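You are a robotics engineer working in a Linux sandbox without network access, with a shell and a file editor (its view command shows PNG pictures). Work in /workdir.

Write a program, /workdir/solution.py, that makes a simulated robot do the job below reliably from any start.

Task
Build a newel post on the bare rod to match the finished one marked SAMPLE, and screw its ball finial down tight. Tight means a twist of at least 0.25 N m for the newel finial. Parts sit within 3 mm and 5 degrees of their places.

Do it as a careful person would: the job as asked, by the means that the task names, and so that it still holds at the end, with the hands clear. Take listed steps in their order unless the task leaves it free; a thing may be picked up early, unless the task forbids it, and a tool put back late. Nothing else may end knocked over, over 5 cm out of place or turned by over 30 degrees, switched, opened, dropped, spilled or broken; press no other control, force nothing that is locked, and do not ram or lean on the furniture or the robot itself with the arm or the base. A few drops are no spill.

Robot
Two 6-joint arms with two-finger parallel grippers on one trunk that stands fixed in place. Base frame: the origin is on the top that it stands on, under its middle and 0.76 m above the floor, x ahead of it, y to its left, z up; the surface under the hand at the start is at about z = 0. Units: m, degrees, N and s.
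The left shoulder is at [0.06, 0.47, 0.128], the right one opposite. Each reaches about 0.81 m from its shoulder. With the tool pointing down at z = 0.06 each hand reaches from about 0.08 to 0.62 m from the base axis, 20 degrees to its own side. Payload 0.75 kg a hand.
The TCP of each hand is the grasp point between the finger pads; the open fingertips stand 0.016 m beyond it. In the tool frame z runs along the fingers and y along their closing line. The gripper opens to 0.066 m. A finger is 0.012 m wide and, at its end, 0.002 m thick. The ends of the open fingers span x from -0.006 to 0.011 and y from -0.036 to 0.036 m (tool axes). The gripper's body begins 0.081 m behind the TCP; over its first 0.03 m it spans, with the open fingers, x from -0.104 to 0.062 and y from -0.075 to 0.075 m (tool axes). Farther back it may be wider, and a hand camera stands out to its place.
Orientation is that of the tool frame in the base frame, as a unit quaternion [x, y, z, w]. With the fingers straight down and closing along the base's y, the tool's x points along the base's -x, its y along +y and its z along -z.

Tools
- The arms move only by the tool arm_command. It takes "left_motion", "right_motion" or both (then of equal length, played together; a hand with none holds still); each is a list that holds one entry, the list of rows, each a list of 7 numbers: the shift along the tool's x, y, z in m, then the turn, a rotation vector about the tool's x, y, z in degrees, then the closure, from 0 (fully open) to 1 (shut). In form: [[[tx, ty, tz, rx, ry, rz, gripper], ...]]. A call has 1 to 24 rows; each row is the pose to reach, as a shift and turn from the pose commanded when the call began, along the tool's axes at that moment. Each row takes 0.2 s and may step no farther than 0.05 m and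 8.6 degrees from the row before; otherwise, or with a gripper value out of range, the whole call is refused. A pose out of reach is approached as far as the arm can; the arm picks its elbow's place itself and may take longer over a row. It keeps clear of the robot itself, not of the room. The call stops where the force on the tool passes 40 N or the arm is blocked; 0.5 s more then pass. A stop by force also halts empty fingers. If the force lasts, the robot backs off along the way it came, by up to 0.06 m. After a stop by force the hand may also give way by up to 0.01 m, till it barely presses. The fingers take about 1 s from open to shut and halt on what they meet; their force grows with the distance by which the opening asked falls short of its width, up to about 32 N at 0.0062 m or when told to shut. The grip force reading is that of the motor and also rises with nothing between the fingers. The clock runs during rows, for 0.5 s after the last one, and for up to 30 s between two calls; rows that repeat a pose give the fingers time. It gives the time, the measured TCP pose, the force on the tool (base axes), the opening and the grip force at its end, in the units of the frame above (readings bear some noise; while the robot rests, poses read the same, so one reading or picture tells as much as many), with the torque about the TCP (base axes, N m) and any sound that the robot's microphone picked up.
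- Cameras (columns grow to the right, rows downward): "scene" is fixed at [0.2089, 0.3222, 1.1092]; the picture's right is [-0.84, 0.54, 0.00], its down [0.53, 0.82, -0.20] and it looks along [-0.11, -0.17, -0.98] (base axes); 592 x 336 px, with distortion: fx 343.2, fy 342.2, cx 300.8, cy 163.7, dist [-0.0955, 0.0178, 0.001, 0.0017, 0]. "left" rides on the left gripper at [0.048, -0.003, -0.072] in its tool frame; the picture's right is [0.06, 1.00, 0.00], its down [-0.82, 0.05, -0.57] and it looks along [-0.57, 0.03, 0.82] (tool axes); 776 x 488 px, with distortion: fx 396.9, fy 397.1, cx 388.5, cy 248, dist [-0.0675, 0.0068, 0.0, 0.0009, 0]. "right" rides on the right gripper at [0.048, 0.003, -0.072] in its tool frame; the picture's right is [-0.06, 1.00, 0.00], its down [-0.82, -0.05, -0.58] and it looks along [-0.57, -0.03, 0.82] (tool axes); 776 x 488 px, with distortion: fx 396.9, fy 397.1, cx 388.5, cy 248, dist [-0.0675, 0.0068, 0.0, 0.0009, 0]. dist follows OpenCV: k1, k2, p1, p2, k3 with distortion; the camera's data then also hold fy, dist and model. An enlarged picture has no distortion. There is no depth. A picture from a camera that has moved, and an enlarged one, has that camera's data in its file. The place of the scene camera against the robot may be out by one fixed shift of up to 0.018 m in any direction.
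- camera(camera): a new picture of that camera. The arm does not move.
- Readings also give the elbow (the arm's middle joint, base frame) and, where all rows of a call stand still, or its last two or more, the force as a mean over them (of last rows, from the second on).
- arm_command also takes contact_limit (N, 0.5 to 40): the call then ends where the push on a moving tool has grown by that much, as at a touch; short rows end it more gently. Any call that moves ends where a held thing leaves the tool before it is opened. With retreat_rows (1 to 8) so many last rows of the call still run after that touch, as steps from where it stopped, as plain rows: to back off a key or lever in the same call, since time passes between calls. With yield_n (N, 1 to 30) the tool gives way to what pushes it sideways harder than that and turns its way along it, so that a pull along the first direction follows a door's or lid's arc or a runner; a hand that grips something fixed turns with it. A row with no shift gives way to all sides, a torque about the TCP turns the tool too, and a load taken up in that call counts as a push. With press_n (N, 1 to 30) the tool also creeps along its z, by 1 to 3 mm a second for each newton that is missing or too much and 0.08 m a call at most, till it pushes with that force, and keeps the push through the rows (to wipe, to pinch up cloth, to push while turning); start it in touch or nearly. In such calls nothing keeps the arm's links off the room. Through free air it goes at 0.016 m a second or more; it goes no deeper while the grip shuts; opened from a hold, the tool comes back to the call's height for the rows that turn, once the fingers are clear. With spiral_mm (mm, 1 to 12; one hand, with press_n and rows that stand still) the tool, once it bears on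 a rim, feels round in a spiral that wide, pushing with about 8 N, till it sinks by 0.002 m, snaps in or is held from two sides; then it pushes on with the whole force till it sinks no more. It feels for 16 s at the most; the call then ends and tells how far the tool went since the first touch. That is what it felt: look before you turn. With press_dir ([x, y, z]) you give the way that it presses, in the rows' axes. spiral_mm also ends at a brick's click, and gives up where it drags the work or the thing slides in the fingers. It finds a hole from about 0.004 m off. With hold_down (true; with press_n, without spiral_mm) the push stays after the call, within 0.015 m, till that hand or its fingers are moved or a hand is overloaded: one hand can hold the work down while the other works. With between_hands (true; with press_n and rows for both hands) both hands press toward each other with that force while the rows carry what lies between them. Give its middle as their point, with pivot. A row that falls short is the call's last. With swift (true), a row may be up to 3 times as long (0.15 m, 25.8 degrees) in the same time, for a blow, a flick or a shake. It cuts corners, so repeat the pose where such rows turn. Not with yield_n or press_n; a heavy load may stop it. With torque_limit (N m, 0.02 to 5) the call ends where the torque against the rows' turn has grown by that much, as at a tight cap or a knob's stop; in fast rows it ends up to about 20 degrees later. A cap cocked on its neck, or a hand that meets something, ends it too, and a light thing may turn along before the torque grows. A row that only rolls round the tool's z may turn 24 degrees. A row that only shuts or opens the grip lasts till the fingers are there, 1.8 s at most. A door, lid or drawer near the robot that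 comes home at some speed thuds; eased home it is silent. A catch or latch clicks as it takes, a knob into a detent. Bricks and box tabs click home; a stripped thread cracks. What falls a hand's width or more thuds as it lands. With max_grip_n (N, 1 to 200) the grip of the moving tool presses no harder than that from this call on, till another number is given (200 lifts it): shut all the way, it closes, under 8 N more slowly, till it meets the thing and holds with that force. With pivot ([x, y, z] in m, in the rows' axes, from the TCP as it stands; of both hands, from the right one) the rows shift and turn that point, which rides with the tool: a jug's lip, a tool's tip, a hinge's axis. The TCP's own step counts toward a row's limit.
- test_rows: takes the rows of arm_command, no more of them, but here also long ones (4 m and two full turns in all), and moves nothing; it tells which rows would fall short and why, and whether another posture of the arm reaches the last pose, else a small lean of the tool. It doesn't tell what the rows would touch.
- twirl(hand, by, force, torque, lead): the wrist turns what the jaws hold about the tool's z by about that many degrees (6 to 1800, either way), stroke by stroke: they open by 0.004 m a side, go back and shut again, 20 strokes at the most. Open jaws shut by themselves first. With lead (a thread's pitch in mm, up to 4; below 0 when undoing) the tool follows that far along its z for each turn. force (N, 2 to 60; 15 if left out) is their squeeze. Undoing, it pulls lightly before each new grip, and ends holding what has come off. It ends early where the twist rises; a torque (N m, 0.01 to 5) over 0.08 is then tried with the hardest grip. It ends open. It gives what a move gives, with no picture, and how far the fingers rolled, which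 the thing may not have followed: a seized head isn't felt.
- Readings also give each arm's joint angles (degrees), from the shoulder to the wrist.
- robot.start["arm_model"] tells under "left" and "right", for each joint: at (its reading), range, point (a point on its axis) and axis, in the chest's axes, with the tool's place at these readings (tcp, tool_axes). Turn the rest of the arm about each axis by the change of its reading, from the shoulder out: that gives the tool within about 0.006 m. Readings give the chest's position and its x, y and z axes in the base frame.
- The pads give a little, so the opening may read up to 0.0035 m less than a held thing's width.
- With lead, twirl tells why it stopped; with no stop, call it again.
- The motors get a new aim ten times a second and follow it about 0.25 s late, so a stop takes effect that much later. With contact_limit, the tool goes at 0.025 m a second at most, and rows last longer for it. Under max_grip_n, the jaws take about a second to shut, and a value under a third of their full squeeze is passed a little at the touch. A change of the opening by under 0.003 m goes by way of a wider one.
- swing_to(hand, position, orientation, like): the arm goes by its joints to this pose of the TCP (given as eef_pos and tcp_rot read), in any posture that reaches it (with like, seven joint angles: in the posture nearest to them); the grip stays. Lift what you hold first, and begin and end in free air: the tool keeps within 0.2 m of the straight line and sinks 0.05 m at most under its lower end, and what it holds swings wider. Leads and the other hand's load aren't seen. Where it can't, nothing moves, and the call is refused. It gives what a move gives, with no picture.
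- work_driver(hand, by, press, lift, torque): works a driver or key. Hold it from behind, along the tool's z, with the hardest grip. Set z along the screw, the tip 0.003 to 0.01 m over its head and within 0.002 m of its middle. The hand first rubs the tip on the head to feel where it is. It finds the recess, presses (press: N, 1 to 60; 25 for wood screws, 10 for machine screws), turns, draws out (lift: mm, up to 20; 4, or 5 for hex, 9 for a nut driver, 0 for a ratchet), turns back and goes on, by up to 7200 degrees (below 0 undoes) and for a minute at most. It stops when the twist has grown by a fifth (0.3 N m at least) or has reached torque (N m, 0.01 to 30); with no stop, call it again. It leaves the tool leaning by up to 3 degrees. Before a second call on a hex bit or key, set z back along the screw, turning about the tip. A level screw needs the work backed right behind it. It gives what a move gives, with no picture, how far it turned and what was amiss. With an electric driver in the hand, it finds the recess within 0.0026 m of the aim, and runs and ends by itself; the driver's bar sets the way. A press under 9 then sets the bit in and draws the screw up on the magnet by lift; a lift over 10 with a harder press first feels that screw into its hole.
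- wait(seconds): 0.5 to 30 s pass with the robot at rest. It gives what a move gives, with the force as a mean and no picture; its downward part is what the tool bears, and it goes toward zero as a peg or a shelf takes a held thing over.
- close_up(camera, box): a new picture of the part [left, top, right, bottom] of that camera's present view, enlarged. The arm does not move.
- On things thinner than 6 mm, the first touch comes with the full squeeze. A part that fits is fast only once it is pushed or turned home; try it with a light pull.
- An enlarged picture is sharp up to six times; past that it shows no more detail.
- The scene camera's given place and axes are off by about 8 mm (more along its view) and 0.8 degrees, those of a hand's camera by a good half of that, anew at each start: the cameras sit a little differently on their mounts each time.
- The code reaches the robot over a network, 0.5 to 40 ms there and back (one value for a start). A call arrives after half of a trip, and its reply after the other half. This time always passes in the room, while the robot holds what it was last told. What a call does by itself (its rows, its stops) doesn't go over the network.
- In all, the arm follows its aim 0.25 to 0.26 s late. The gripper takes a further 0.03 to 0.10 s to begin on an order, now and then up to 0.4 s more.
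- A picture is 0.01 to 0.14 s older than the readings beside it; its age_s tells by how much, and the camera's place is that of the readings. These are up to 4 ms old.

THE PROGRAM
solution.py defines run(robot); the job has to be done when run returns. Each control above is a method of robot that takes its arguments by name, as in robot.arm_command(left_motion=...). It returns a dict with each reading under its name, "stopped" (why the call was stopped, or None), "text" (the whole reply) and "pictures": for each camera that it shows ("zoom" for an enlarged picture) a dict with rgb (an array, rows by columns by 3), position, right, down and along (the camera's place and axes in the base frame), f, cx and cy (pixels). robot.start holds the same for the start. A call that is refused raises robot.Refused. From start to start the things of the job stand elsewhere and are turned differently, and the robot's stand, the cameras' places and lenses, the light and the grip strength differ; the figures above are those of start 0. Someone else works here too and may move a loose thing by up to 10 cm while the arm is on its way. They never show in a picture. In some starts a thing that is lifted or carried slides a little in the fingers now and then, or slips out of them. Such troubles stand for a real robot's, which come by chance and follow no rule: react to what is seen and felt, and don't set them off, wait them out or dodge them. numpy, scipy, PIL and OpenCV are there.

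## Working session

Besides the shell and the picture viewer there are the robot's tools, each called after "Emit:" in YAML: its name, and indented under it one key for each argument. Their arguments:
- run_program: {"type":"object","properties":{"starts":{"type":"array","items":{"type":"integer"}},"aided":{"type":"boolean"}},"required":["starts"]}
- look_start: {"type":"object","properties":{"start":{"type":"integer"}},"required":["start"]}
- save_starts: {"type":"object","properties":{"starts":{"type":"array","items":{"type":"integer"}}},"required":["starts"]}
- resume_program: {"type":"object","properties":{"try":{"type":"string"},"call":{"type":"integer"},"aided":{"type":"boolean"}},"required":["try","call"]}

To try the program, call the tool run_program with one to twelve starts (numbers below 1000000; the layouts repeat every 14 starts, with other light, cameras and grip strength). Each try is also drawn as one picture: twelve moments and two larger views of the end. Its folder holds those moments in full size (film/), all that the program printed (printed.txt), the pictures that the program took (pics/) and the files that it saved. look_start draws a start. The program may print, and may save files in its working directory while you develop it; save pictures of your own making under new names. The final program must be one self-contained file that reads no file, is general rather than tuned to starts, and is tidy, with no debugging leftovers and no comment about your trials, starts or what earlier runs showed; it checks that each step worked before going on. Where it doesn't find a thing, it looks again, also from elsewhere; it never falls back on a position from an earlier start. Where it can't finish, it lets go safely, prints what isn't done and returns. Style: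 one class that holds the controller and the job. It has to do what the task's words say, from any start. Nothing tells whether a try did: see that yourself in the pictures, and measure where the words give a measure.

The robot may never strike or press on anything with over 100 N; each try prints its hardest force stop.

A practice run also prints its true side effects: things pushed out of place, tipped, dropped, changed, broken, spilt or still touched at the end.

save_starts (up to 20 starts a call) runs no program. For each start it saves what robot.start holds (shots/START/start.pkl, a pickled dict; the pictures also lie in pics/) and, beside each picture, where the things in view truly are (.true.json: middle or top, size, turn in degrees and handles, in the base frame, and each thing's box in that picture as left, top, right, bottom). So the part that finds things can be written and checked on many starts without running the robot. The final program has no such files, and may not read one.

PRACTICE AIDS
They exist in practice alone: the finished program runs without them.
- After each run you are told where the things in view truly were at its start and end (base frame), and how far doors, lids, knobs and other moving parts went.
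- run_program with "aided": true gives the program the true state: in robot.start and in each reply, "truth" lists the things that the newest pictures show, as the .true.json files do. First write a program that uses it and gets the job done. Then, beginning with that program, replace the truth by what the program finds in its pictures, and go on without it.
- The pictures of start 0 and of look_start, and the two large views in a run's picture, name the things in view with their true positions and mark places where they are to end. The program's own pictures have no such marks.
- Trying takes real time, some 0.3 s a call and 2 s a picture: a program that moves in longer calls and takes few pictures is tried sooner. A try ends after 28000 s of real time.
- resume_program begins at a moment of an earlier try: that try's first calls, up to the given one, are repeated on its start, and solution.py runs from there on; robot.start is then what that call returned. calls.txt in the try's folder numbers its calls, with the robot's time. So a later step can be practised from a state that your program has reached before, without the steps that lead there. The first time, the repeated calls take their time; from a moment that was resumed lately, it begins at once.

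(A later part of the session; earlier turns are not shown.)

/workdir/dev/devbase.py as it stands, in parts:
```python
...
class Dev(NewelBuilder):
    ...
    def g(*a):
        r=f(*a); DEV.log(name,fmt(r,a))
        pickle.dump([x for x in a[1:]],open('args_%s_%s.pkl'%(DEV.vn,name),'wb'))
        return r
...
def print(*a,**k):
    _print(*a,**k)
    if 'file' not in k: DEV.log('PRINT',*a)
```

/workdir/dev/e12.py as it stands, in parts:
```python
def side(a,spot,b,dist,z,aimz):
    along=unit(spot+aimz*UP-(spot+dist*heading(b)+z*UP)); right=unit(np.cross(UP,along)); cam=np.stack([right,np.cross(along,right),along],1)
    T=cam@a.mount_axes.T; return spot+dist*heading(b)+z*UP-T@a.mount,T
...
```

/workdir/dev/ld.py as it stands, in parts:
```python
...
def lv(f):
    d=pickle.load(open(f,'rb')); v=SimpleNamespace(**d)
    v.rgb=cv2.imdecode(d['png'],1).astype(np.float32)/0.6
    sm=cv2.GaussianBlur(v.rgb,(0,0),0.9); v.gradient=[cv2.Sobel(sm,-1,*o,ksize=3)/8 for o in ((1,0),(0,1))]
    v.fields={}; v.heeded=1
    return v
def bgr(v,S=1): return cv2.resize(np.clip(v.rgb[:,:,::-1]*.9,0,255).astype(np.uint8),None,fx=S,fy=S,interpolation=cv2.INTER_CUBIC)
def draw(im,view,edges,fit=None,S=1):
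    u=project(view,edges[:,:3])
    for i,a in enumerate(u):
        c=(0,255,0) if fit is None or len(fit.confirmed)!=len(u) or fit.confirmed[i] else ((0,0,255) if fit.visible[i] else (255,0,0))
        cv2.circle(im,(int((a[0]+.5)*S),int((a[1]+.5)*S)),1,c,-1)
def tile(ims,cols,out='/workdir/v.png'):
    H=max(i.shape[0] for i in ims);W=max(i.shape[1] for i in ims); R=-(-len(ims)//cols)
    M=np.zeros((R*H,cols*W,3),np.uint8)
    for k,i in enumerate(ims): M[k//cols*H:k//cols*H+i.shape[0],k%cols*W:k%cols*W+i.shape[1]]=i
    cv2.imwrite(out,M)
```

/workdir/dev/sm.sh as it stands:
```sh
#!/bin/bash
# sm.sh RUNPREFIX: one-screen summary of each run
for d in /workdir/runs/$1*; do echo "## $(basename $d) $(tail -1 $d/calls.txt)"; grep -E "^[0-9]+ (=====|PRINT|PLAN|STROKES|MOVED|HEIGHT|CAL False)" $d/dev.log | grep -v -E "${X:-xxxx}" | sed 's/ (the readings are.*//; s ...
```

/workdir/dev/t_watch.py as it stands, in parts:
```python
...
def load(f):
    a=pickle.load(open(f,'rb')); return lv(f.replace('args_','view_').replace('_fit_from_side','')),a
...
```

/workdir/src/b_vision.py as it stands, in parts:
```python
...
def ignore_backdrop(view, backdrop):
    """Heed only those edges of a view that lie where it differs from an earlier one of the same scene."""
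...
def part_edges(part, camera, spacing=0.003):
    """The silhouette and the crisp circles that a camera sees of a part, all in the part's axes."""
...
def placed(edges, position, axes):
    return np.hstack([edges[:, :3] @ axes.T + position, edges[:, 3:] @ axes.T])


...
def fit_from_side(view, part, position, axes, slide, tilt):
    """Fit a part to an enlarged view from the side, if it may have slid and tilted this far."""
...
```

```bash
cd /workdir; dev/sm.sh 025; sed -n '/===== neck ring/,$p' runs/025_start5/dev.log | head -60 | cut -c1-260
```

```text
## 025_start0 412 627.2 s camera

21 ===== foot cover; 23 PLAN foot cover rod az -123 grip -5 40 room 14.0; 68 HEIGHT foot cover -1.2; 
68 ===== tube; 70 PLAN tube rod az -136 grip -125 44 room 23.7; 112 HEIGHT tube -0.8; 
112 ===== collar; 114 PLAN collar rod az -136 grip 25 40 room 14.9; 158 HEIGHT collar -0.9; 
158 ===== urn; 160 PLAN urn rod az -136 grip -105 44 room 17.6; 197 HEIGHT urn 0.6; 
197 ===== bead; 199 PLAN bead rod az -135 grip -135 44 room 15.8; 235 HEIGHT bead 1.3; 
235 ===== neck ring; 237 PLAN neck ring rod az -136 grip -130 40 room 22.3; 274 HEIGHT neck ring 1.3; 
274 ===== finial; 276 PLAN finial rod az -136 grip -110 44 room 36.5; 309 HEIGHT finial 9.1; 
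309 ===== tighten; 314 STROKES right 0 320 90 (200, -10); 315 HEIGHT finial 9.2; 409 HEIGHT finial 0.4; 409 PRINT The post is built, and its finial is screwed down with 0.39 N m.; 412 PRINT; 
-0.06 0.00 -0.02 0.05 0.30 0.40 0.43 0.44 
## 025_start5 506 861.2 s camera

23 ===== foot cover; 25 PLAN foot cover rod az -154 grip -5 40 room 15.0; 100 HEIGHT foot cover -1.7; 
100 ===== tube; 102 PLAN tube rod az -134 grip -125 44 room 14.8; 145 HEIGHT tube -0.9; 
145 ===== collar; 147 PLAN collar rod az -134 grip 25 40 room 14.7; 190 HEIGHT collar -4.6; 
190 ===== urn; 192 PLAN urn rod az -134 grip -110 44 room 18.9; 231 HEIGHT urn 0.8; 
231 ===== bead; 233 PLAN bead rod az -134 grip -140 44 room 20.2; 248 MOVED bead [0.078, 0.22, 0.038] -> [0.08, 0.218, 0.038] tilt 0 yaw -90.0; 268 HEIGHT bead 1.3; 
268 ===== neck ring; 270 PLAN neck ring rod az -134 grip -135 40 room 22.3; 303 MOVED neck ring [-0.279, -0.463, -0.723] -> [-0.64, -0.633, -0.752] tilt 0 yaw 172.0; 307 HEIGHT neck ring None; 310 HEIGHT neck ring None; 313 HEIGHT neck ring None; 341 PRINT The neck ring isn't to be seen on the bench.; 345 HEIGHT neck ring None; 348 HEIGHT neck ring None; 351 HEIGHT neck ring None; 379 PRINT The neck ring isn't to be seen on the bench.; 383 HEIGHT neck ring None; 386 HEIGHT neck ring None; 389 HEIGHT neck ring None; 417 PRINT The neck ring isn't to be seen on the bench.; 421 HEIGHT neck ring None; 424 HEIGHT neck ring 11.9; 427 HEIGHT neck ring None; 455 PRINT The neck ring isn't to be seen on the bench.; 459 HEIGHT neck ring None; 462 HEIGHT neck ring None; 465 HEIGHT neck ring None; 493 PRINT The neck ring isn't to be seen on the bench.; 497 HEIGHT neck ring None; 500 HEIGHT neck ring None; 503 HEIGHT neck ring None; 503 PRINT Giving up: the neck ring couldn't be put on the rod. Not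 done: neck ring, finial.; 506 PRINT; 

268 ===== neck ring real 624
269 survey>survey>travel l t 406.8 p [ 99.4 152.7 302.9] az -120 lean 40.7 F [6.4, -6.0, 6.4] Mz -0.19 w 66.3 0.1  
270 LOOSE {'neck ring': ([12, 165, 15], 3), 'finial': ([166, 117, 15], 4)}
270 PLAN neck ring rod az -134 grip -135 40 room 22.3
271 watch_post>travel r t 409.5 p [ 303.4 -181.5  218.1] az -44 lean -34.0 F [12.6, 7.1, 2.6] Mz 0.23 w 65.9 0.0  
272 fit_post [149.4 -10.1  -1.2] tip [152.7 -14.3 235.7] yaw -0.5 0.86 rod 0.54 plate 1.00
273 sight_tip>travel l t 412.3 p [172.3  11.2 273.6] az -135 lean 39.8 F [-8.0, 11.8, -7.0] Mz 0.19 w 66.3 0.0  
274 fit_post [151.6  -9.9   0.4] tip [151.7 -10.2 237.4] yaw 0.2 0.98 rod 0.98 plate 0.98
275 pick>travel l t 415.6 p [ 17.9 171.2 196.6] az -135 lean 40.6 F [2.8, -8.7, 3.5] Mz -0.21 w 60.1 0.1  
276 pick l t 416.8 p [ 17.7 170.4 127.7] az -135 lean 39.3 F [1.1, -1.8, 6.0] Mz -0.21 w 60.1 0.1  
277 fit_standing [  9.2 165.3   7.8] 0.88 col 1.0
278 pick l t 418.8 p [ 17.4 170.9  67.3] az -135 lean 39.5 F [0.8, -1.6, 5.1] Mz -0.25 w 60.1 0.1  
279 fit_standing [  8.9 165.9  12.2] 0.72 col 1.0
280 pick l t 420.2 p [ 15.6 171.3  47.1] az -135 lean 39.7 F [1.4, -1.7, 6.3] Mz -0.23 w 60.1 0.1  
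281 fit_standing [  9.1 166.1  12.7] 0.82 col 1.0
282 pick l t 422.1 p [ 14.8 171.6  29.1] az -135 lean 39.9 F [3.1, -1.0, 5.7] Mz -0.23 w 60.3 0.1  
283 fit_standing [  8.7 166.2  13.2] 0.67 col 1.0
284 pick>settle l t 423.2 p [ 15.4 170.9  29.5] az -135 lean 39.8 F [-3.0, 8.6, 1.8] Mz 0.24 w 59.8 0.0  
285 pick>set_jaws l t 424.7 p [ 15.3 170.6  30.2] az -135 lean 40.1 F [-3.1, 6.2, 0.6] Mz 0.21 w 42.6 27.3 {'max_grip_n': 200} 
287 pick>rise l t 427.3 p [ 14.  172.4 195.1] az -135 lean 40.7 F [-0.7, -0.4, -8.0] Mz 0.18 w 42.6 26.5  
288 fit_tip [1.2 0.9 1.5] 0.70
289 bring_over_rod>travel l t 430.9 p [155.5  -7.1 287.1] az -135 lean 39.8 F [-8.9, 13.4, -8.9] Mz 0.1 w 42.6 26.5  
290 fit_post [149.9 -11.1  -0.9] tip [152.4  -9.  236.1] yaw -0.3 0.78 rod 0.58 plate 0.99
291 bring_over_rod l t 432.1 p [156.   -6.5 278.4] az -135 lean 40.0 F [9.0, -15.6, 7.6] Mz -0.14 w 42.6 26.1  
292 fit_tip [0.2 0.  0.1] 0.73
292 fit_from_side [-0.9  2.3  2.1] [1.7 1.9 0. ] 0.49 col 1.0
292 WATCH True corr [0.6 0.6 2.1] [-0.1  0.1  0. ] foot-tip [-0.1 -0.6 26.7] tilt 0.2 true (array([-1., -1., 26.]), 0)
293 thread l t 434.2 p [156.5  -6.1 262.8] az -135 lean 39.9 F [7.5, -15.4, 5.1] Mz -0.16 w 42.6 26.5  
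294 fit_tip [ 0.1 -0.2  0. ] 0.75
294 fit_from_side [ 8.7  7.4 -1.2] [-1.1 -0.2  0. ] 0.37 col 1.0
294 WATCH True corr [ 8.   8.1 -1.2] [-0.4  0.4 -0. ] foot-tip [8.4 7.9 9.9] tilt 0.6 true (array([ 0., -1., 11.]), 0)
295 thread>settle l t 436.3 p [149.1 -14.3 260. ] az -135 lean 39.8 F [-5.2, 13.8, -6.3] Mz -0.26 w 42.6 27.0  
296 thread>settle l t 437.0 p [147.4 -14.8 257. ] az -134 lean 39.2 F [8.0, -15.6, 5.2] Mz -0.15 w 42.6 26.7  
297 thread>settle l t 437.7 p [147.1 -14.  258.7] az -135 lean 39.5 F [-6.4, 13.0, -6.4] Mz 0.18 w 42.6 27.0  
298 thread>settle l t 438.4 p [148.2 -14.5 257.2] az -134 lean 39.2 F [-1.4, 3.3, -0.2] Mz 0.11 w 42.6 26.8  
299 thread l t 440.7 p [146.8 -17.2 244. ] az -134 lean 40.6 F [4.0, -10.3, 12.6] Mz -0.18 w 42.6 27.9  
300 fit_from_side [10.1  9.9  2.3] [ 3.6 -4.6 -0. ] 0.19 col 1.0
300 WATCH False corr [0. 0. 0.] [0. 0. 0.] foot-tip [-1.4 -3.3 -9. ] tilt 1.2 true (array([-10., -13., -23.]), 34)
301 lower l t 443.4 p [142.1 -18.3 230.1] az -135 lean 40.1 F [0.0, -4.7, 8.1] Mz -0.14 w 42.6 27.5  
302 free_hand>set_jaws l t 444.9 p [144.4 -18.  224.7] az -135 lean 39.3 F [0.9, -1.8, 3.7] Mz -0.01 w 59.8 0.1 {'max_grip_n': 200} heard: thud, thud
303 MOVED neck ring [-0.279, -0.463, -0.723] -> [-0.64, -0.633, -0.752] tilt 0 yaw 172.0
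303 free_hand l t 447.0 p [171.2   9.4 271.9] az -135 lean 39.1 F [-2.1, 0.9, -7.6] Mz 0.18 w 59.8 0.0  heard: thud
304 free_hand>rise l t 448.2 p [171.5   9.7 273.2] az -135 lean 39.1 F [-0.5, 1.3, -6.1] Mz 0.13 w 65.9 0.0  
305 is_fitted>watch_post>travel r t 449.3 p [ 303.4 -183.4  219.7] az -45 lean -33.9 F [-9.4, -5.1, -3.3] Mz -0.23 w 65.9 0.1  
306 fit_post [149.6  -9.6  -1.2] tip [153.  -14.5 235.7] yaw -0.6 0.85 rod 0.46 plate 1.00
307 fit_from_side [-7.3 -6.9  5. ] [-0.2 -0.2  0. ] 0.19 col 1.0
307 HEIGHT neck ring None
308 is_fitted>watch_post>travel r t 451.8 p [ 342.5 -136.4  217.7] az -30 lean -33.9 F [-12.7, -9.4, -4.7] Mz -0.26 w 65.9 0.0  
309 fit_post [149.8 -11.7   0.1] tip [155.4 -13.8 237. ] yaw -0.4 0.94 rod 0.93 plate 0.93
310 fit_from_side [-4.4 -7.7  3.4] [ 0.1 -0.9 -0. ] 0.33 col 1.0
310 HEIGHT neck ring None
311 is_fitted>watch_post>travel r t 455.5 p [ 215.5 -230.9  221.8] az -69 lean -34.4 F [7.5, 5.1, 3.3] Mz 0.2 w 65.9 0.1  
312 fit_post [151.9  -8.3  -0.5] tip [152.3 -13.3 236.4] yaw -0.5 0.87 rod 0.56 plate 0.99
313 fit_from_side [5.3 1.8 2.4] [-0.3 -0.2 -0. ] 0.27 col 1.0
313 HEIGHT neck ring None
314 survey>survey>travel l t 458.4 p [177.1 131.3 303.5] az -108 lean 40.7 F [5.9, -8.2, 6.6] Mz -0.21 w 65.9 0.1  
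316 survey>survey>travel l t 461.9 p [137.6 167.  298.2] az -159 lean 40.2 F [-7.8, 6.6, -7.0] Mz 0.19 w 65.9 0.0  
318 survey>survey>travel l t 465.6 p [146.5 293.  302.8] az -102 lean 40.8 F [4.4, -2.3, 7.3] Mz -0.23 w 65.9 0.0  
320 survey>survey>travel l t 470.1 p [219.6  46.8 289.9] az -151 lean 40.0 F [-10.7, 14.0, -9.9] Mz 0.26 w 65.9 0.1  
322 survey>survey>travel l t 474.4 p [263.7 236.9 302.5] az -87 lean 40.4 F [7.0, -4.2, 6.9] Mz -0.15 w 65.9 0.0  
```

View /workdir/runs/025_start5/film.png

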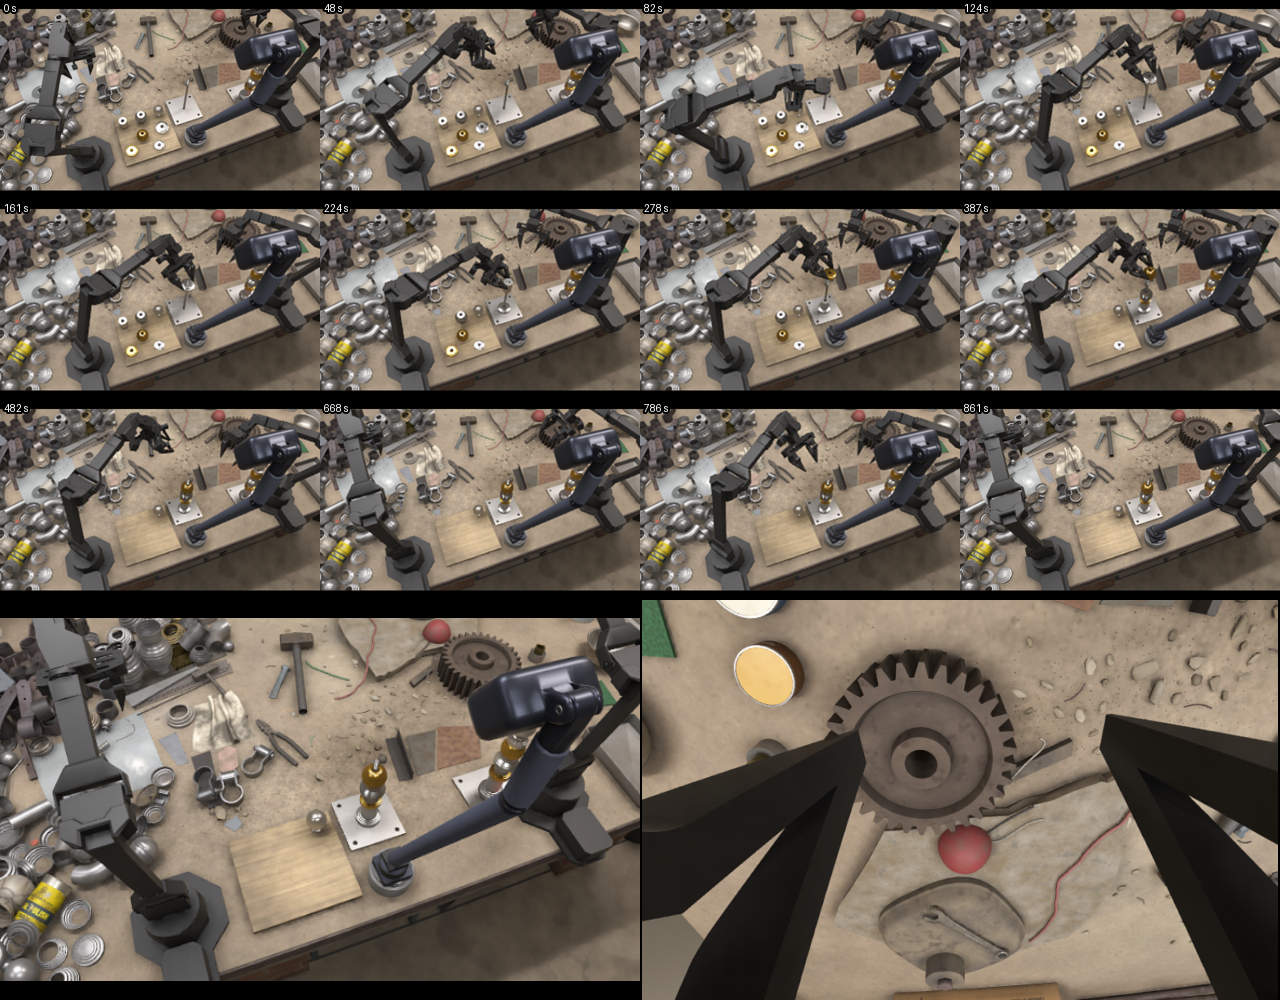

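```bash
cd /workdir && cat dev/ld.py; cat dev/t_watch.py; ls runs/025_start5 | grep -E "_(28[89]|29[0-9]|300)_"; grep -h WATCH runs/025*/dev.log runs/024*/dev.log | wc -l; grep -h -B1 WATCH runs/025*/dev.log runs/024*/dev.log | grep fit_from | awk '{print $(NF-2)}' | sort -n | awk '{printf "%s ",$1}'
```

```text
import sys,glob,pickle
exec(open('/workdir/src/a_head.py').read()+open('/workdir/src/b_vision.py').read())
np.set_printoptions(precision=1,suppress=True,linewidth=170)
def lv(f):
    d=pickle.load(open(f,'rb')); v=SimpleNamespace(**d)
    v.rgb=cv2.imdecode(d['png'],1).astype(np.float32)/0.6
    sm=cv2.GaussianBlur(v.rgb,(0,0),0.9); v.gradient=[cv2.Sobel(sm,-1,*o,ksize=3)/8 for o in ((1,0),(0,1))]
    v.fields={}; v.heeded=1
    return v
def bgr(v,S=1): return cv2.resize(np.clip(v.rgb[:,:,::-1]*.9,0,255).astype(np.uint8),None,fx=S,fy=S,interpolation=cv2.INTER_CUBIC)
def draw(im,view,edges,fit=None,S=1):
    u=project(view,edges[:,:3])
    for i,a in enumerate(u):
        c=(0,255,0) if fit is None or len(fit.confirmed)!=len(u) or fit.confirmed[i] else ((0,0,255) if fit.visible[i] else (255,0,0))
        cv2.circle(im,(int((a[0]+.5)*S),int((a[1]+.5)*S)),1,c,-1)
def tile(ims,cols,out='/workdir/v.png'):
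    H=max(i.shape[0] for i in ims);W=max(i.shape[1] for i in ims); R=-(-len(ims)//cols)
    M=np.zeros((R*H,cols*W,3),np.uint8)
    for k,i in enumerate(ims): M[k//cols*H:k//cols*H+i.shape[0],k%cols*W:k%cols*W+i.shape[1]]=i
    cv2.imwrite(out,M)
exec(open('/workdir/dev/ld.py').read())
import os
def load(f):
    a=pickle.load(open(f,'rb')); return lv(f.replace('args_','view_').replace('_fit_from_side','')),a
if __name__=='__main__':
  ims=[]
  for p in sys.argv[1:]:
    for f in sorted(glob.glob('/workdir/runs/'+p+'*_fit_from_side.pkl')):
        v,a=load(f); name=[n for n in PARTS if abs(PARTS[n].height-a[0].height)<.0006 and abs(PARTS[n].radius-a[0].radius)<.001][0]; a[0]=PARTS[name]
        fit=fit_from_side(v,*a); im=bgr(v)
        draw(im,v,placed(part_edges(a[0],(v.position-fit.position)@fit.axes,.0015),fit.position,fit.axes),fit)
        im=im[::-1,::-1].copy(); cv2.putText(im,'%s %.2f'%(os.path.basename(f)[5:8],fit.support),(5,20),0,.7,(0,255,255),2); ims.append(im)
  print(ims[0].shape); tile(ims,3)
args_288_bring_over_rod_fit_tip.pkl
args_290_bring_over_rod_fit_post.pkl
args_292_bring_over_rod-watch_held-watch_held_fit_from_side.pkl
args_292_bring_over_rod-watch_held-watch_held_fit_tip.pkl
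args_294_thread-watch_held-watch_held_fit_from_side.pkl
args_294_thread-watch_held-watch_held_fit_tip.pkl
args_300_thread-watch_held-watch_held_fit_from_side.pkl
view_288_bring_over_rod.pkl
view_290_bring_over_rod.pkl
view_292_bring_over_rod-watch_held-watch_held.pkl
view_294_thread-watch_held-watch_held.pkl
view_300_thread-watch_held-watch_held.pkl
91
0.19 0.37 0.37 0.39 0.40 0.43 0.43 0.44 0.45 0.47 0.48 0.48 0.49 0.50 0.50 0.52 0.52 0.53 0.53 0.53 0.53 0.53 0.55 0.55 0.56 0.57 0.58 0.59 0.59 0.59 0.59 0.59 0.60 0.60 0.60 0.60 0.60 0.61 0.61 0.61 0.62 0.62 0.63 0.63 0.64 0.65 0.66 0.66 0.66 0.68 0.68 0.68 0.68 0.69 0.69 0.70 0.70 0.70 0.70 0.70 0.70 0.70 0.71 0.71 0.71 0.71 0.71 0.71 0.71 0.71 0.71 0.72 0.72 0.72 0.72 0.72 0.72 0.73 0.74 0.75 0.76 0.76 0.77 0.79 0.79 0.80 0.80 0.85 0.86 0.88 0.90 
```

```bash
cd /workdir && cat > /tmp/v1.py <<'E'
exec(open('/workdir/dev/ld.py').read())
R='/workdir/runs/025_start5/'
bd=lv(R+'view_288_bring_over_rod.pkl'); ims=[bgr(bd)[::-1,::-1]]
for n in (292,294,300):
    f=glob.glob(R+'args_%d*side.pkl'%n)[0]; a=pickle.load(open(f,'rb')); v=lv(glob.glob(R+'view_%d*'%n)[0])
    im=bgr(v); ignore_backdrop(v,bd); fit=fit_from_side(v,*a)
    if n==294: ims.append((im*(.3+.7*v.heeded)).astype(np.uint8)[::-1,::-1]); ims.append(im[::-1,::-1].copy())
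    draw(im,v,placed(part_edges(a[0],(v.position-fit.position)@fit.axes,.0015),fit.position,fit.axes),fit)
    ims.append(im[::-1,::-1])
tile(ims,3); print(ims[0].shape)
E
python3 /tmp/v1.py
```

```text
(487, 776, 3)
```

View /workdir/v.png

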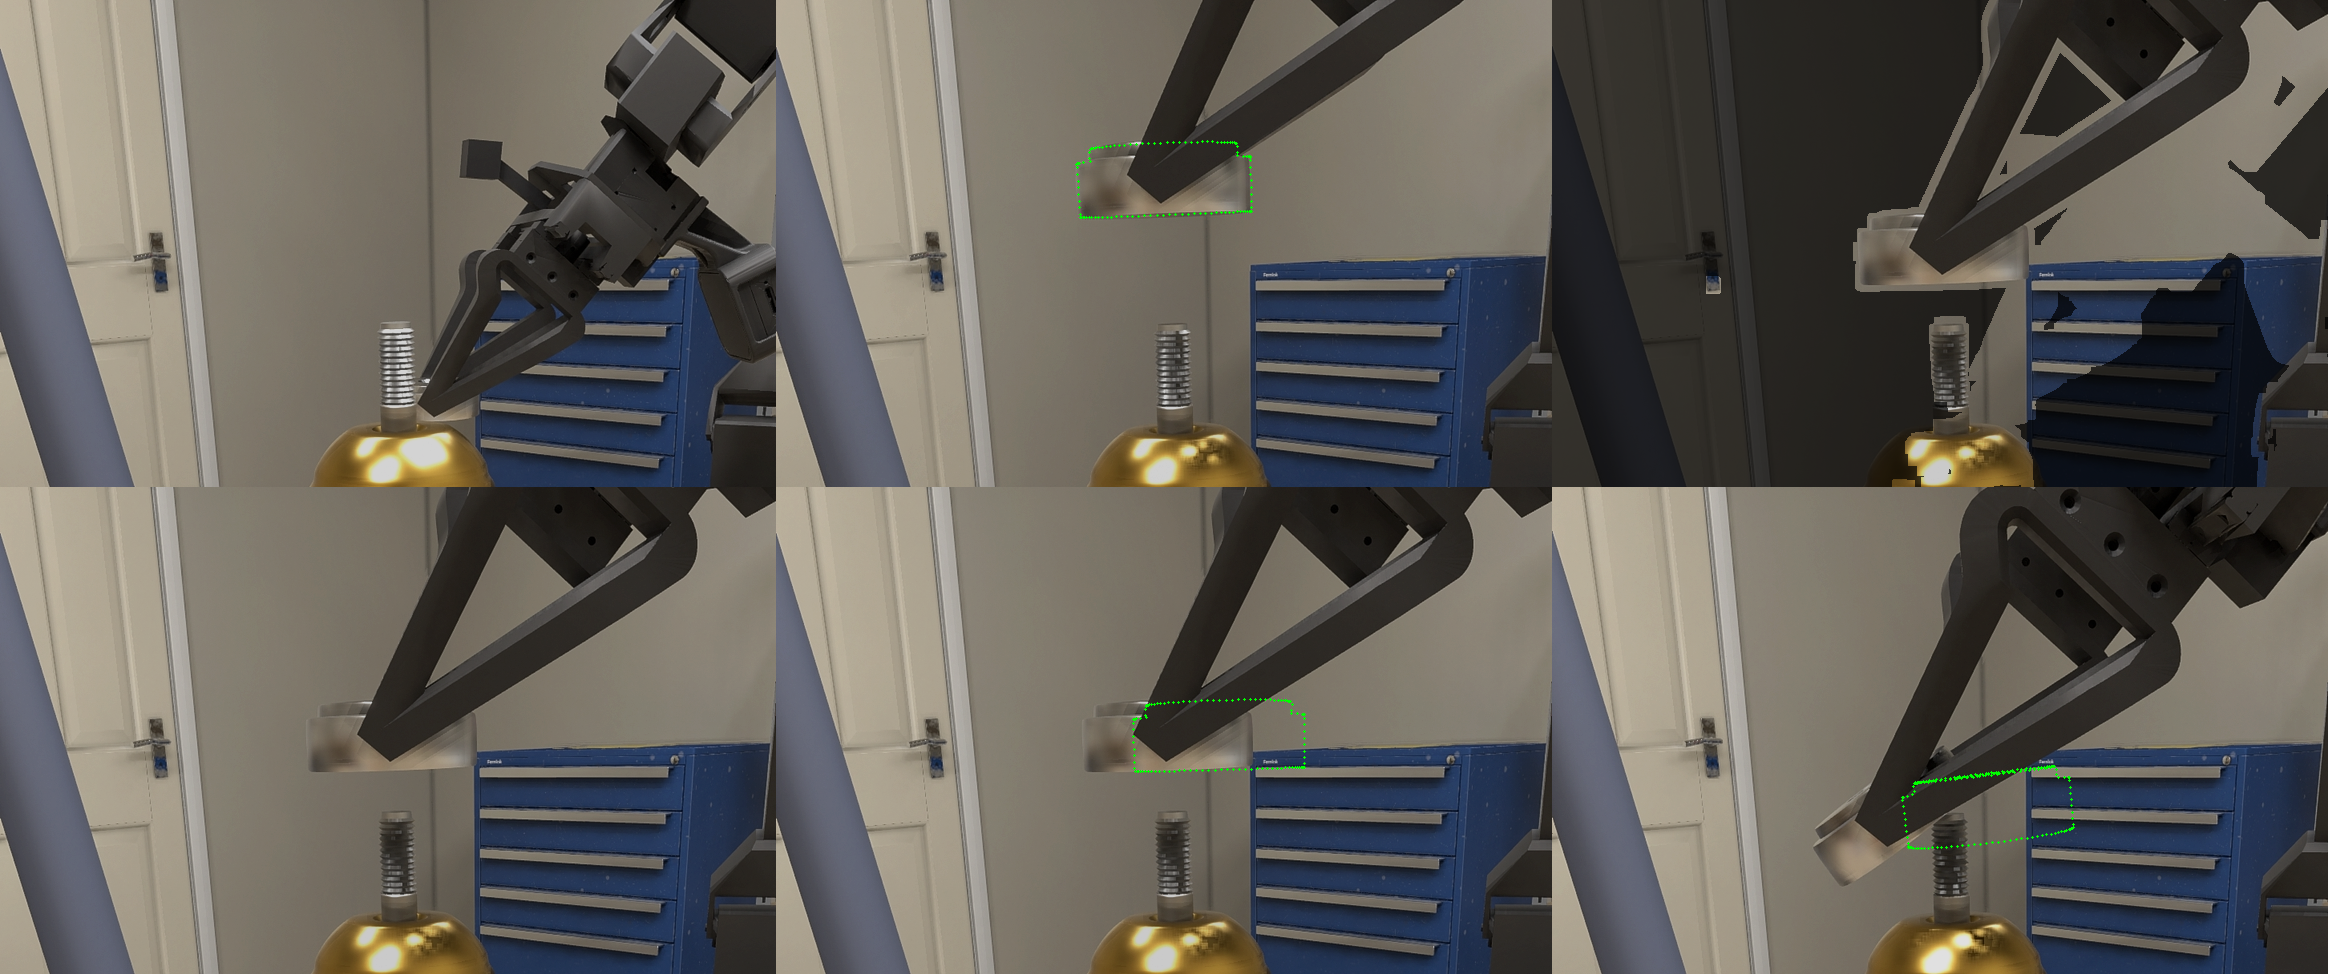

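```bash
cd /workdir && for r in 025_start5 025_start0; do echo $r; grep -E "WATCH|=====|fit_from_side" runs/$r/dev.log | awk '/fit_from_side/{s=$(NF-2);next} /WATCH/{print $0,s;next} {print}' | sed 's/WATCH //; s/array//; s/corr//; s/  */ /g' | cut -c1-150 | head -42; done
```

```text
025_start5
23 ===== foot cover real 73
49 True [2.9 1.4 0.2] [ 0.2 -0.3 0. ] foot-tip [ 3.2 -0.6 25.3] tilt 0.4 true (([ 1., -2., 25.]), 1) 0.53
51 True [-2. -1. 0.3] [-0. 0. 0.] foot-tip [-3. -1.2 12.9] tilt 0.1 true (([-3., -1., 13.]), 0) 0.60
56 True [-13.3 -6.4 5. ] [ 0.7 -1.5 -0. ] foot-tip [-13.5 -6.8 -6.7] tilt 1.5 true (([ 0., -1., -12.]), 0) 0.44
59 True [13.1 6.3 -4.9] [-0.8 1.6 -0. ] foot-tip [15.1 5.4 8.4] tilt 1.5 true (([15., 5., 8.]), 1) 0.59
65 True [-11.5 -5.5 3.4] [ 0.3 -0.6 0. ] foot-tip [-11.4 -6.3 -7.4] tilt 1.0 true (([ 0., -1., -11.]), 1) 0.39
68 True [11.6 5.6 -3.8] [-0.3 0.7 -0. ] foot-tip [11.8 8. 8.5] tilt 0.8 true (([12., 8., 8.]), 0) 0.63
71 True [-0.1 -0. 0. ] [-0.1 0.1 -0. ] foot-tip [-0.4 0.9 -5.8] tilt 1.4 true (([-1., 1., -6.]), 1) 0.61
74 True [ 0. 0. -0.3] [ 0.1 -0.3 -0. ] foot-tip [ 2.1 -3.7 11.4] tilt 0.5 true (([ 2., -4., 11.]), 1) 0.59
78 True [0.2 0.1 0.2] [-0. 0.1 -0. ] foot-tip [ 1.7 -3.1 -0.5] tilt 1.5 true (([ 1., -3., -1.]), 1) 0.60
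81 True [0.1 0. 0.1] [ 0. -0. -0.] foot-tip [-1.8 3.1 12.3] tilt 0.1 true (([-2., 3., 12.]), 1) 0.59
87 True [-12.6 -6.2 -0.1] [-1.8 3.7 -0. ] foot-tip [-12.5 -4.2 -11.9] tilt 4.5 true (([ 0., 2., -12.]), 0) 0.40
100 ===== tube real 267
124 True [1. 1. 2.4] [ 0.1 -0.1 -0. ] foot-tip [ 1. -0.2 26.5] tilt 0.5 true (([ 1., -1., 26.]), 1) 0.90
126 True [-0. -0. -0.5] [-0. 0. 0.] foot-tip [-0.2 -0. 11.7] tilt 0.1 true (([ 0., 0., 11.]), 1) 0.76
129 True [-0.3 -0.3 -1.6] [-0.4 0.4 0. ] foot-tip [ -0.1 -0.4 -13.9] tilt 0.7 true (([ 0., 0., -14.]), 1) 0.79
145 ===== collar real 363
171 True [0.7 0.7 1.3] [ 0.3 -0.3 0. ] foot-tip [ 0.4 -0.6 26. ] tilt 0.5 true (([ 0., -1., 25.]), 1) 0.70
173 True [-0.3 -0.3 -0.5] [ 0.1 -0.1 0. ] foot-tip [-0.4 -1.5 14.4] tilt 0.4 true (([-1., -2., 15.]), 0) 0.72
176 True [ 0.2 0.2 -0.2] [-0. 0. 0.] foot-tip [ 0.7 0.5 -11.9] tilt 0.2 true (([ 1., 0., -11.]), 0) 0.52
190 ===== urn real 467
215 True [0.4 0.4 0.6] [-0. 0. 0.] foot-tip [ 0.2 0.7 24.1] tilt 0.4 true (([ 0., 0., 23.]), 1) 0.72
217 True [ 0. 0. -0.2] [ 0. -0. -0.] foot-tip [ 0.5 0.4 10.6] tilt 0.5 true (([ 0., 0., 10.]), 1) 0.53
221 True [ 0. 0. -0.1] [-0.1 0.1 -0. ] foot-tip [ -0.5 -0.4 -13.7] tilt 0.4 true (([ -1., -1., -14.]), 0) 0.57
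231 ===== bead real 558
255 True [0.7 0.7 0.5] [-0.3 0.3 -0. ] foot-tip [ 0.1 -0.1 24.4] tilt 0.4 true (([-1., 0., 24.]), 0) 0.71
257 True [0.2 0.2 0.2] [ 0. -0. 0.] foot-tip [-0.3 0.5 11.4] tilt 0.3 true (([-1., 0., 11.]), 0) 0.70
260 True [-0.3 -0.3 -0.4] [-0. 0. -0.] foot-tip [-0.5 -0.9 -9.8] tilt 0.4 true (([ -1., -1., -10.]), 0) 0.70
268 ===== neck ring real 624
292 True [0.6 0.6 2.1] [-0.1 0.1 0. ] foot-tip [-0.1 -0.6 26.7] tilt 0.2 true (([-1., -1., 26.]), 0) 0.49
294 True [ 8. 8.1 -1.2] [-0.4 0.4 -0. ] foot-tip [8.4 7.9 9.9] tilt 0.6 true (([ 0., -1., 11.]), 0) 0.37
300 False [0. 0. 0.] [0. 0. 0.] foot-tip [-1.4 -3.3 -9. ] tilt 1.2 true (([-10., -13., -23.]), 34) 0.19
025_start0
21 ===== foot cover real 67
47 True [0.1 0.1 1.6] [ 0.1 -0. 0. ] foot-tip [ 2.1 -0.3 26.2] tilt 0.5 true (([ 2., 0., 26.]), 0) 0.60
49 True [0.1 0.1 0.1] [ 0.1 -0.1 0. ] foot-tip [1.3 0.2 9.5] tilt 0.3 true (([ 1., 1., 10.]), 0) 0.59
52 True [ 0.1 0.1 -0.7] [-0.1 0. 0. ] foot-tip [ 0.9 -0.7 -12.9] tilt 0.0 true (([ 1., 0., -12.]), 0) 0.50
68 ===== tube real 191
93 True [0.1 0.1 2.5] [-0. 0. 0.] foot-tip [ 1.4 -1.9 20.2] tilt 0.9 true (([ 2., -2., 20.]), 1) 0.86
95 True [-0.1 -0.1 -0.8] [-0.1 0.1 0. ] foot-tip [ 0.9 -0.7 9.3] tilt 0.5 true (([ 1., -1., 9.]), 1) 0.70
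100 True [0.1 0.1 0.1] [ 0.1 -0.1 0. ] foot-tip [ 0.4 0.2 -11.8] tilt 0.3 true (([ 0., 0., -12.]), 0) 0.72
112 ===== collar real 288
138 True [-0.1 -0.1 1.1] [ 0.3 -0.3 -0. ] foot-tip [ 0.4 -0.4 26.2] tilt 0.6 true (([ 1., -1., 26.]), 0) 0.63
140 True [-0. -0. -0.1] [-0.3 0.3 0. ] foot-tip [ 1.2 -1.3 9.9] tilt 0.4 true (([ 1., -1., 10.]), 1) 0.66
144 True [ 0.3 0.3 -0.2] [ 0.2 -0.2 0. ] foot-tip [ 1. 0.1 -12.3] tilt 0.2 true (([ 1., 0., -12.]), 0) 0.48
158 ===== urn real 392
182 True [-0.3 -0.3 0.3] [ 0.1 -0.1 0. ] foot-tip [-0.2 -0.4 20.9] tilt 0.9 true (([ 1., -1., 20.]), 1) 0.72
184 True [ 0.1 0.1 -0.2] [ 0.1 -0.1 0. ] foot-tip [ 0. 0.2 10. ] tilt 0.5 true (([ 0., 0., 10.]), 0) 0.55
187 True [-0.4 -0.4 0.4] [-0.2 0.2 -0. ] foot-tip [ 0.4 -0.3 -12.3] tilt 0.4 true (([ 1., 0., -13.]), 1) 0.55
197 ===== bead real 486
222 True [ 0.2 0.2 -0.3] [ 0.1 -0.2 -0. ] foot-tip [ 1. -1. 20.9] tilt 0.9 true (([ 1., -1., 20.]), 1) 0.72
224 True [-0. -0. 0.1] [ 0.1 -0.1 0. ] foot-tip [ 0.1 -0.2 10.5] tilt 0.1 true (([ 1., 0., 10.]), 0) 0.72
227 True [-0.1 -0.1 0.2] [-0.3 0.3 -0. ] foot-tip [ 0.3 0.5 -11.4] tilt 0.3 true (([ 1., 1., -12.]), 0) 0.71
235 ===== neck ring real 569
260 True [0.3 0.3 1.2] [ 0.5 -0.5 -0. ] foot-tip [ 0.6 0.3 22.9] tilt 0.9 true (([ 0., 0., 23.]), 0) 0.50
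262 True [-0. -0. -0.] [-0.3 0.3 -0. ] foot-tip [ 0.2 -0.7 10.4] tilt 0.7 true (([ 0., -1., 10.]), 1) 0.53
267 True [ 0.3 0.3 -0.3] [ 0.1 -0.1 0. ] foot-tip [-0.3 0.6 -9. ] tilt 0.4 true (([ 0., 0., -9.]), 1) 0.43
274 ===== finial real 634
298 True [-0.4 -0.4 -1. ] [-0.1 0.1 0. ] foot-tip [-0.6 -1.5 19.7] tilt 0.7 true (([ 0., -2., 19.]), 1) 0.77
300 True [0.1 0.1 0.2] [-0. 0. 0.] foot-tip [ 0.4 -0.1 10.9] tilt 0.2 true (([ 0., 0., 10.]), 0) 0.68
303 True [ 0.4 0.4 -0. ] [ 0.5 -0.5 0. ] foot-tip [ 0.5 -0.1 -2.8] tilt 0.2 true (([ 0., 0., -3.]), 0) 0.66
309 ===== tighten real 695
```

```bash
cd /workdir && cat > /tmp/v1.py <<'E'
exec(open('/workdir/dev/ld.py').read())
R='/workdir/runs/025_start5/'
bd=lv(sorted(glob.glob(R+'view_*_bring_over_rod.pkl'))[0]); ims=[bgr(bd)[::-1,::-1]]
for n in (49,56,65,87):
    f=glob.glob(R+'args_%03d*side.pkl'%n)[0]; a=pickle.load(open(f,'rb')); v=lv(glob.glob(R+'view_%03d*'%n)[0])
    im=bgr(v); ignore_backdrop(v,bd); fit=fit_from_side(v,*a)
    if n==56: ims.append((im*(.3+.7*v.heeded)).astype(np.uint8)[::-1,::-1])
    draw(im,v,placed(part_edges(a[0],(v.position-fit.position)@fit.axes,.0015),fit.position,fit.axes),fit)
    ims.append(im[::-1,::-1])
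tile([cv2.resize(i,None,fx=.7,fy=.7,interpolation=cv2.INTER_AREA) for i in ims],3)
E
python3 /tmp/v1.py; sed -n '/^87 /,/^100 /p' runs/025_start5/dev.log | cut -c1-150
```

```text
87 fit_from_side [-12.6  -6.1  -0.1] [-1.8  3.7  0. ] 0.40 col 1.0
87 WATCH True corr [-12.6  -6.2  -0.1] [-1.8  3.7 -0. ] foot-tip [-12.5  -4.2 -11.9] tilt 4.5 true (array([  0.,   2., -12.]), 0)
88 lower l t 161.2 p [156.5  -7.4 214.7] az -154 lean 36.5 F [3.8, -5.2, 6.0] Mz -0.15 w 59.1 27.0  
89 lower l t 163.2 p [156.4  -7.4 182.9] az -154 lean 36.2 F [2.2, -3.6, 5.1] Mz -0.17 w 59.1 26.5  
90 lower l t 165.1 p [156.4  -7.3 152.7] az -154 lean 36.3 F [2.6, -4.2, 6.3] Mz -0.18 w 59.1 27.1  
91 lower l t 167.0 p [156.   -7.2 122.5] az -154 lean 36.4 F [2.2, -3.1, 4.4] Mz -0.15 w 59.1 27.1  
92 lower l t 168.9 p [155.7  -7.2  91.7] az -154 lean 36.4 F [0.5, 2.8, 3.7] Mz -0.15 w 59.1 26.8  
93 lower l t 170.8 p [155.7  -7.2  59.9] az -154 lean 36.2 F [2.4, -3.4, 3.6] Mz -0.21 w 59.1 26.9  
94 lower l t 172.7 p [155.4  -7.6  29.7] az -154 lean 36.3 F [0.9, -3.4, 4.9] Mz -0.21 w 59.1 27.0  
95 free_hand>set_jaws l t 174.2 p [155.4  -6.9  28.8] az -154 lean 36.4 F [1.5, -2.8, 3.9] Mz -0.19 w 65.9 0.1 {'max_grip_n': 200} 
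96 free_hand l t 176.3 p [188.1   9.6  77.5] az -154 lean 36.7 F [-2.3, 1.5, -7.5] Mz 0.18 w 65.9 0.2  
97 free_hand>rise l t 178.8 p [189.6   9.4 270.6] az -154 lean 36.8 F [-8.0, 16.8, -8.7] Mz 0.17 w 65.9 0.0  
98 is_fitted>watch_post>travel r t 180.0 p [ 236.8 -222.5  219. ] az -65 lean -34.0 F [-6.2, -4.7, -5.5] Mz -0.11 w 65.9 0.1  
99 fit_post [151.6  -9.9   0.6] tip [155.1 -13.7 237.6] yaw -0.3 0.89 rod 0.81 plate 0.99
100 fit_from_side [ 0.  -0.3 -6.7] [ 0.9  0.7 -0. ] 0.60 col 1.0
```

View /workdir/v.png

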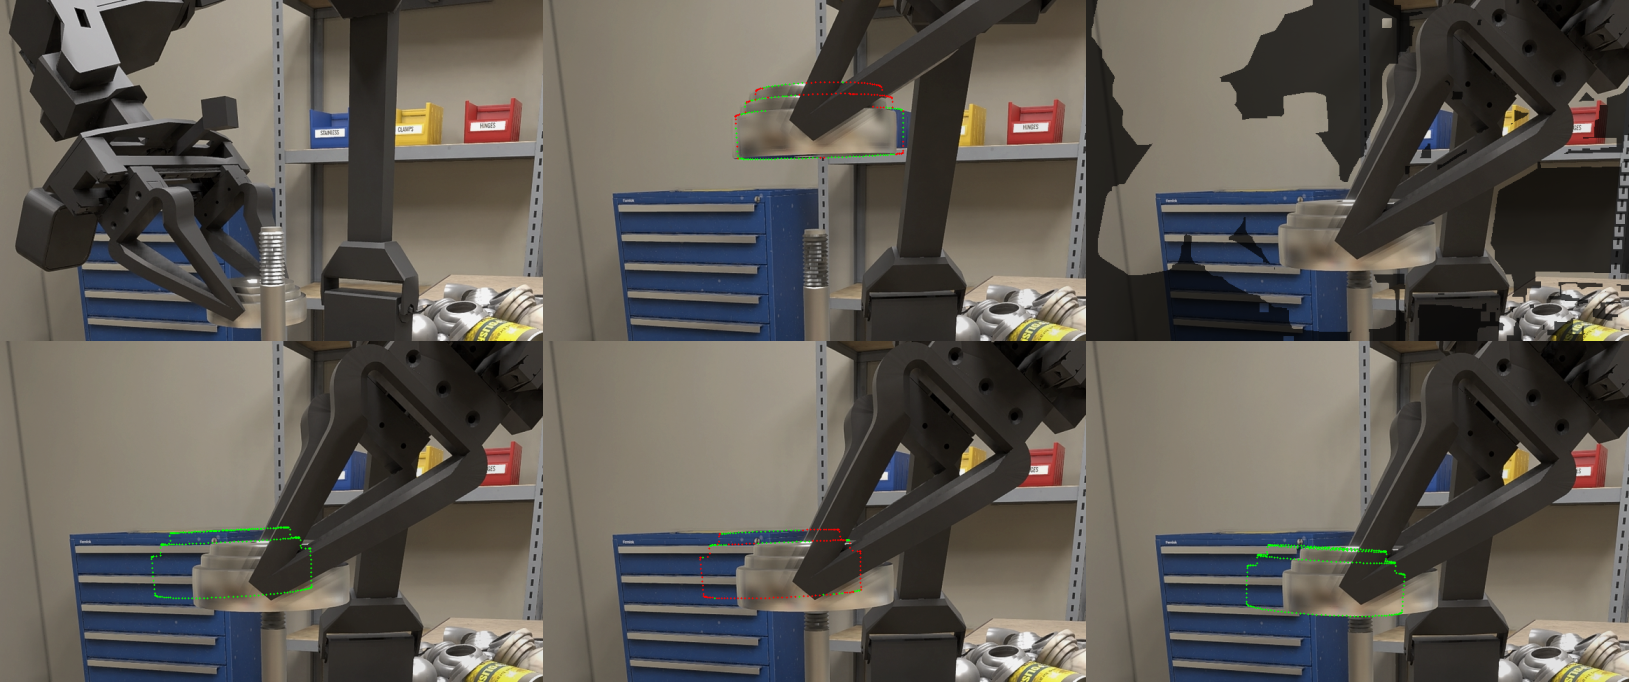

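```bash
cd /workdir && for r in 024_start5; do echo $r; grep -E "WATCH|=====|fit_from_side" runs/$r/dev.log | awk '/fit_from_side/{s=$(NF-2);next} /WATCH/{print $0,s;next} {print}' | sed 's/WATCH //; s/array//; s/corr//; s/  */ /g' | cut -c1-150 | head -42; done; ls runs; grep -l WATCH runs/*/dev.log
```

```text
024_start5
23 ===== foot cover real 89
49 True [ 0. 0. -0.9] [ 0.3 -0.7 0. ] foot-tip [ 0.6 -0.6 22.6] tilt 1.2 true (([ 0., 0., 22.]), 1) 0.59
51 True [-0.1 -0. 0.3] [-0.1 0.3 -0. ] foot-tip [-0.1 0.2 12.1] tilt 0.4 true (([ 0., 0., 12.]), 0) 0.62
54 True [-0.1 -0. 0.2] [-0. 0.1 -0. ] foot-tip [ -0.9 0.4 -13.1] tilt 0.3 true (([ -1., 1., -13.]), 0) 0.52
70 ===== tube real 263
94 True [0.8 0.8 1.8] [-0. 0. 0.] foot-tip [ 1. -0.1 23.6] tilt 0.9 true (([ 1., -1., 23.]), 1) 0.85
96 True [-0.1 -0.1 -0.5] [ 0. -0. -0.] foot-tip [ 0.9 0.7 10.3] tilt 0.0 true (([ 1., 1., 10.]), 1) 0.80
100 True [ 0.2 0.3 -0.1] [ 0. -0. -0.] foot-tip [ -0.6 0.5 -14.1] tilt 0.2 true (([ -1., 0., -14.]), 1) 0.79
112 ===== collar real 406
138 True [0.6 0.6 1.4] [ 0.2 -0.2 -0. ] foot-tip [ 2. -0.7 23.8] tilt 0.5 true (([ 2., -1., 23.]), 1) 0.71
140 True [-0.1 -0.1 0. ] [ 0.2 -0.1 -0. ] foot-tip [ 0.5 -0.5 11. ] tilt 0.4 true (([ 1., -1., 11.]), 1) 0.74
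143 True [-0.4 -0.4 -0.1] [-0. 0. 0.] foot-tip [ -0.5 0.3 -11.3] tilt 0.2 true (([ 0., 0., -11.]), 0) 0.48
157 ===== urn real 512
181 True [1. 1. 2.] [-0.2 0.2 0. ] foot-tip [ 3.1 0. 23.7] tilt 0.3 true (([ 2., 0., 21.]), 4) 0.68
183 True [-0. -0. -0.] [ 0.1 -0.1 -0. ] foot-tip [ 0.3 0.4 10.9] tilt 0.4 true (([-1., 1., 9.]), 4) 0.53
186 True [-0.3 -0.3 0.1] [ 0. -0. 0.] foot-tip [ 0.6 -1.1 -2.9] tilt 1.6 true (([ 0., 0., -4.]), 3) 0.53
189 True [0.1 0.1 0.1] [ 0.2 -0.2 0. ] foot-tip [ 2.9 -1.4 13.9] tilt 0.8 true (([ 2., -1., 12.]), 3) 0.58
195 True [-0. -0. -0.8] [-0.2 0.2 0. ] foot-tip [ 0.9 -1.4 -14.6] tilt 0.1 true (([ 0., -1., -16.]), 4) 0.60
203 ===== bead real 606
228 True [ 0.7 0.7 -0.4] [-0.1 0.1 0. ] foot-tip [ 1.4 1.7 21.8] tilt 0.4 true (([ 1., 1., 21.]), 1) 0.68
230 True [0. 0. 0.1] [-0.1 0.1 0. ] foot-tip [ 0.6 0.5 12.3] tilt 0.3 true (([ 0., 0., 12.]), 0) 0.71
234 True [-0.1 -0.1 -0. ] [-0. 0. 0.] foot-tip [ 0.2 -0.2 -12.6] tilt 0.2 true (([ 0., -1., -13.]), 1) 0.71
242 ===== neck ring real 691
266 True [5.3 5.4 2.2] [-0.2 0.2 0. ] foot-tip [ 4.6 4.2 25.8] tilt 0.6 true (([ 0., -1., 25.]), 1) 0.37
268 True [-4.9 -4.9 -0.6] [-0. 0. -0.] foot-tip [-5.1 -4.5 13.6] tilt 0.3 true (([-5., -5., 14.]), 0) 0.62
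272 True [-0.1 -0.1 0. ] [ 0.1 -0.1 -0. ] foot-tip [ -0.6 0.1 -13.4] tilt 0.2 true (([ 0., 0., -13.]), 1) 0.45
279 ===== finial real 762
303 True [ 0.1 0.1 -1.1] [-0.1 0.1 0. ] foot-tip [ 1.8 1.2 21.6] tilt 0.7 true (([ 1., 1., 21.]), 1) 0.80
305 True [-0.1 -0.1 0.2] [-0.1 0.1 0. ] foot-tip [ 0.9 0.1 11. ] tilt 0.4 true (([ 0., 0., 11.]), 1) 0.71
308 True [0. 0. 0.3] [ 0. -0. 0.] foot-tip [ 0.1 -0. -2.5] tilt 0.7 true (([ 0., 0., -3.]), 0) 0.70
314 ===== tighten real 839
323 ===== tighten real 861
331 ===== tighten real 878
339 ===== tighten real 893
347 ===== tighten real 906
355 ===== tighten real 919
002_start1
003_start4
004_start4
005_start4
006_start4
006_start7
007_start4
008_start5
008_start7
009_start5
010_start5
011_start5
012_start5
013_start0
013_start1
013_start5
014_start1
015_start1
016_start16
016_start17
016_start20
016_start22
016_start23
016_start24
017_start1
017_start2
018_start17
019_start1
020_start1
020_start2
021_start1
022_start1
023_start1
024_start3
024_start5
025_start0
025_start5
runs/020_start1/dev.log
runs/020_start2/dev.log
runs/021_start1/dev.log
runs/024_start3/dev.log
runs/024_start5/dev.log
runs/025_start0/dev.log
runs/025_start5/dev.log
```

```bash
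cd /workdir && cat > /tmp/v1.py <<'E'
exec(open('/workdir/dev/ld.py').read())
ims=[]
for R in ('/workdir/runs/025_start5/','/workdir/runs/025_start0/'):
  fs=sorted(glob.glob(R+'view_*_watch_post.pkl'))
  for f in [f for f in fs if 'is_fitted' not in f and 'tighten' not in f][:7:2]:
    n=int(f.split('view_')[1][:3]); v=lv(f)
    z=[g for g in sorted(glob.glob(R+'view_*_bring_over_rod.pkl')) if int(g.split('view_')[1][:3])>n][0]; b=lv(z).box
    ims.append(cv2.resize(bgr(v)[b[1]:b[3],b[0]-30:b[2]+30][::-1,::-1],(330,240)))
tile(ims,4)
E
python3 /tmp/v1.py
```

```text
Traceback (most recent call last):
  File "/tmp/v1.py", line 7, in <module>
    z=[g for g in sorted(glob.glob(R+'view_*_bring_over_rod.pkl')) if int(g.split('view_')[1][:3])>n][0]; b=lv(z).box
                                                                                                            ^^^^^^^^^
AttributeError: 'types.SimpleNamespace' object has no attribute 'box'
```

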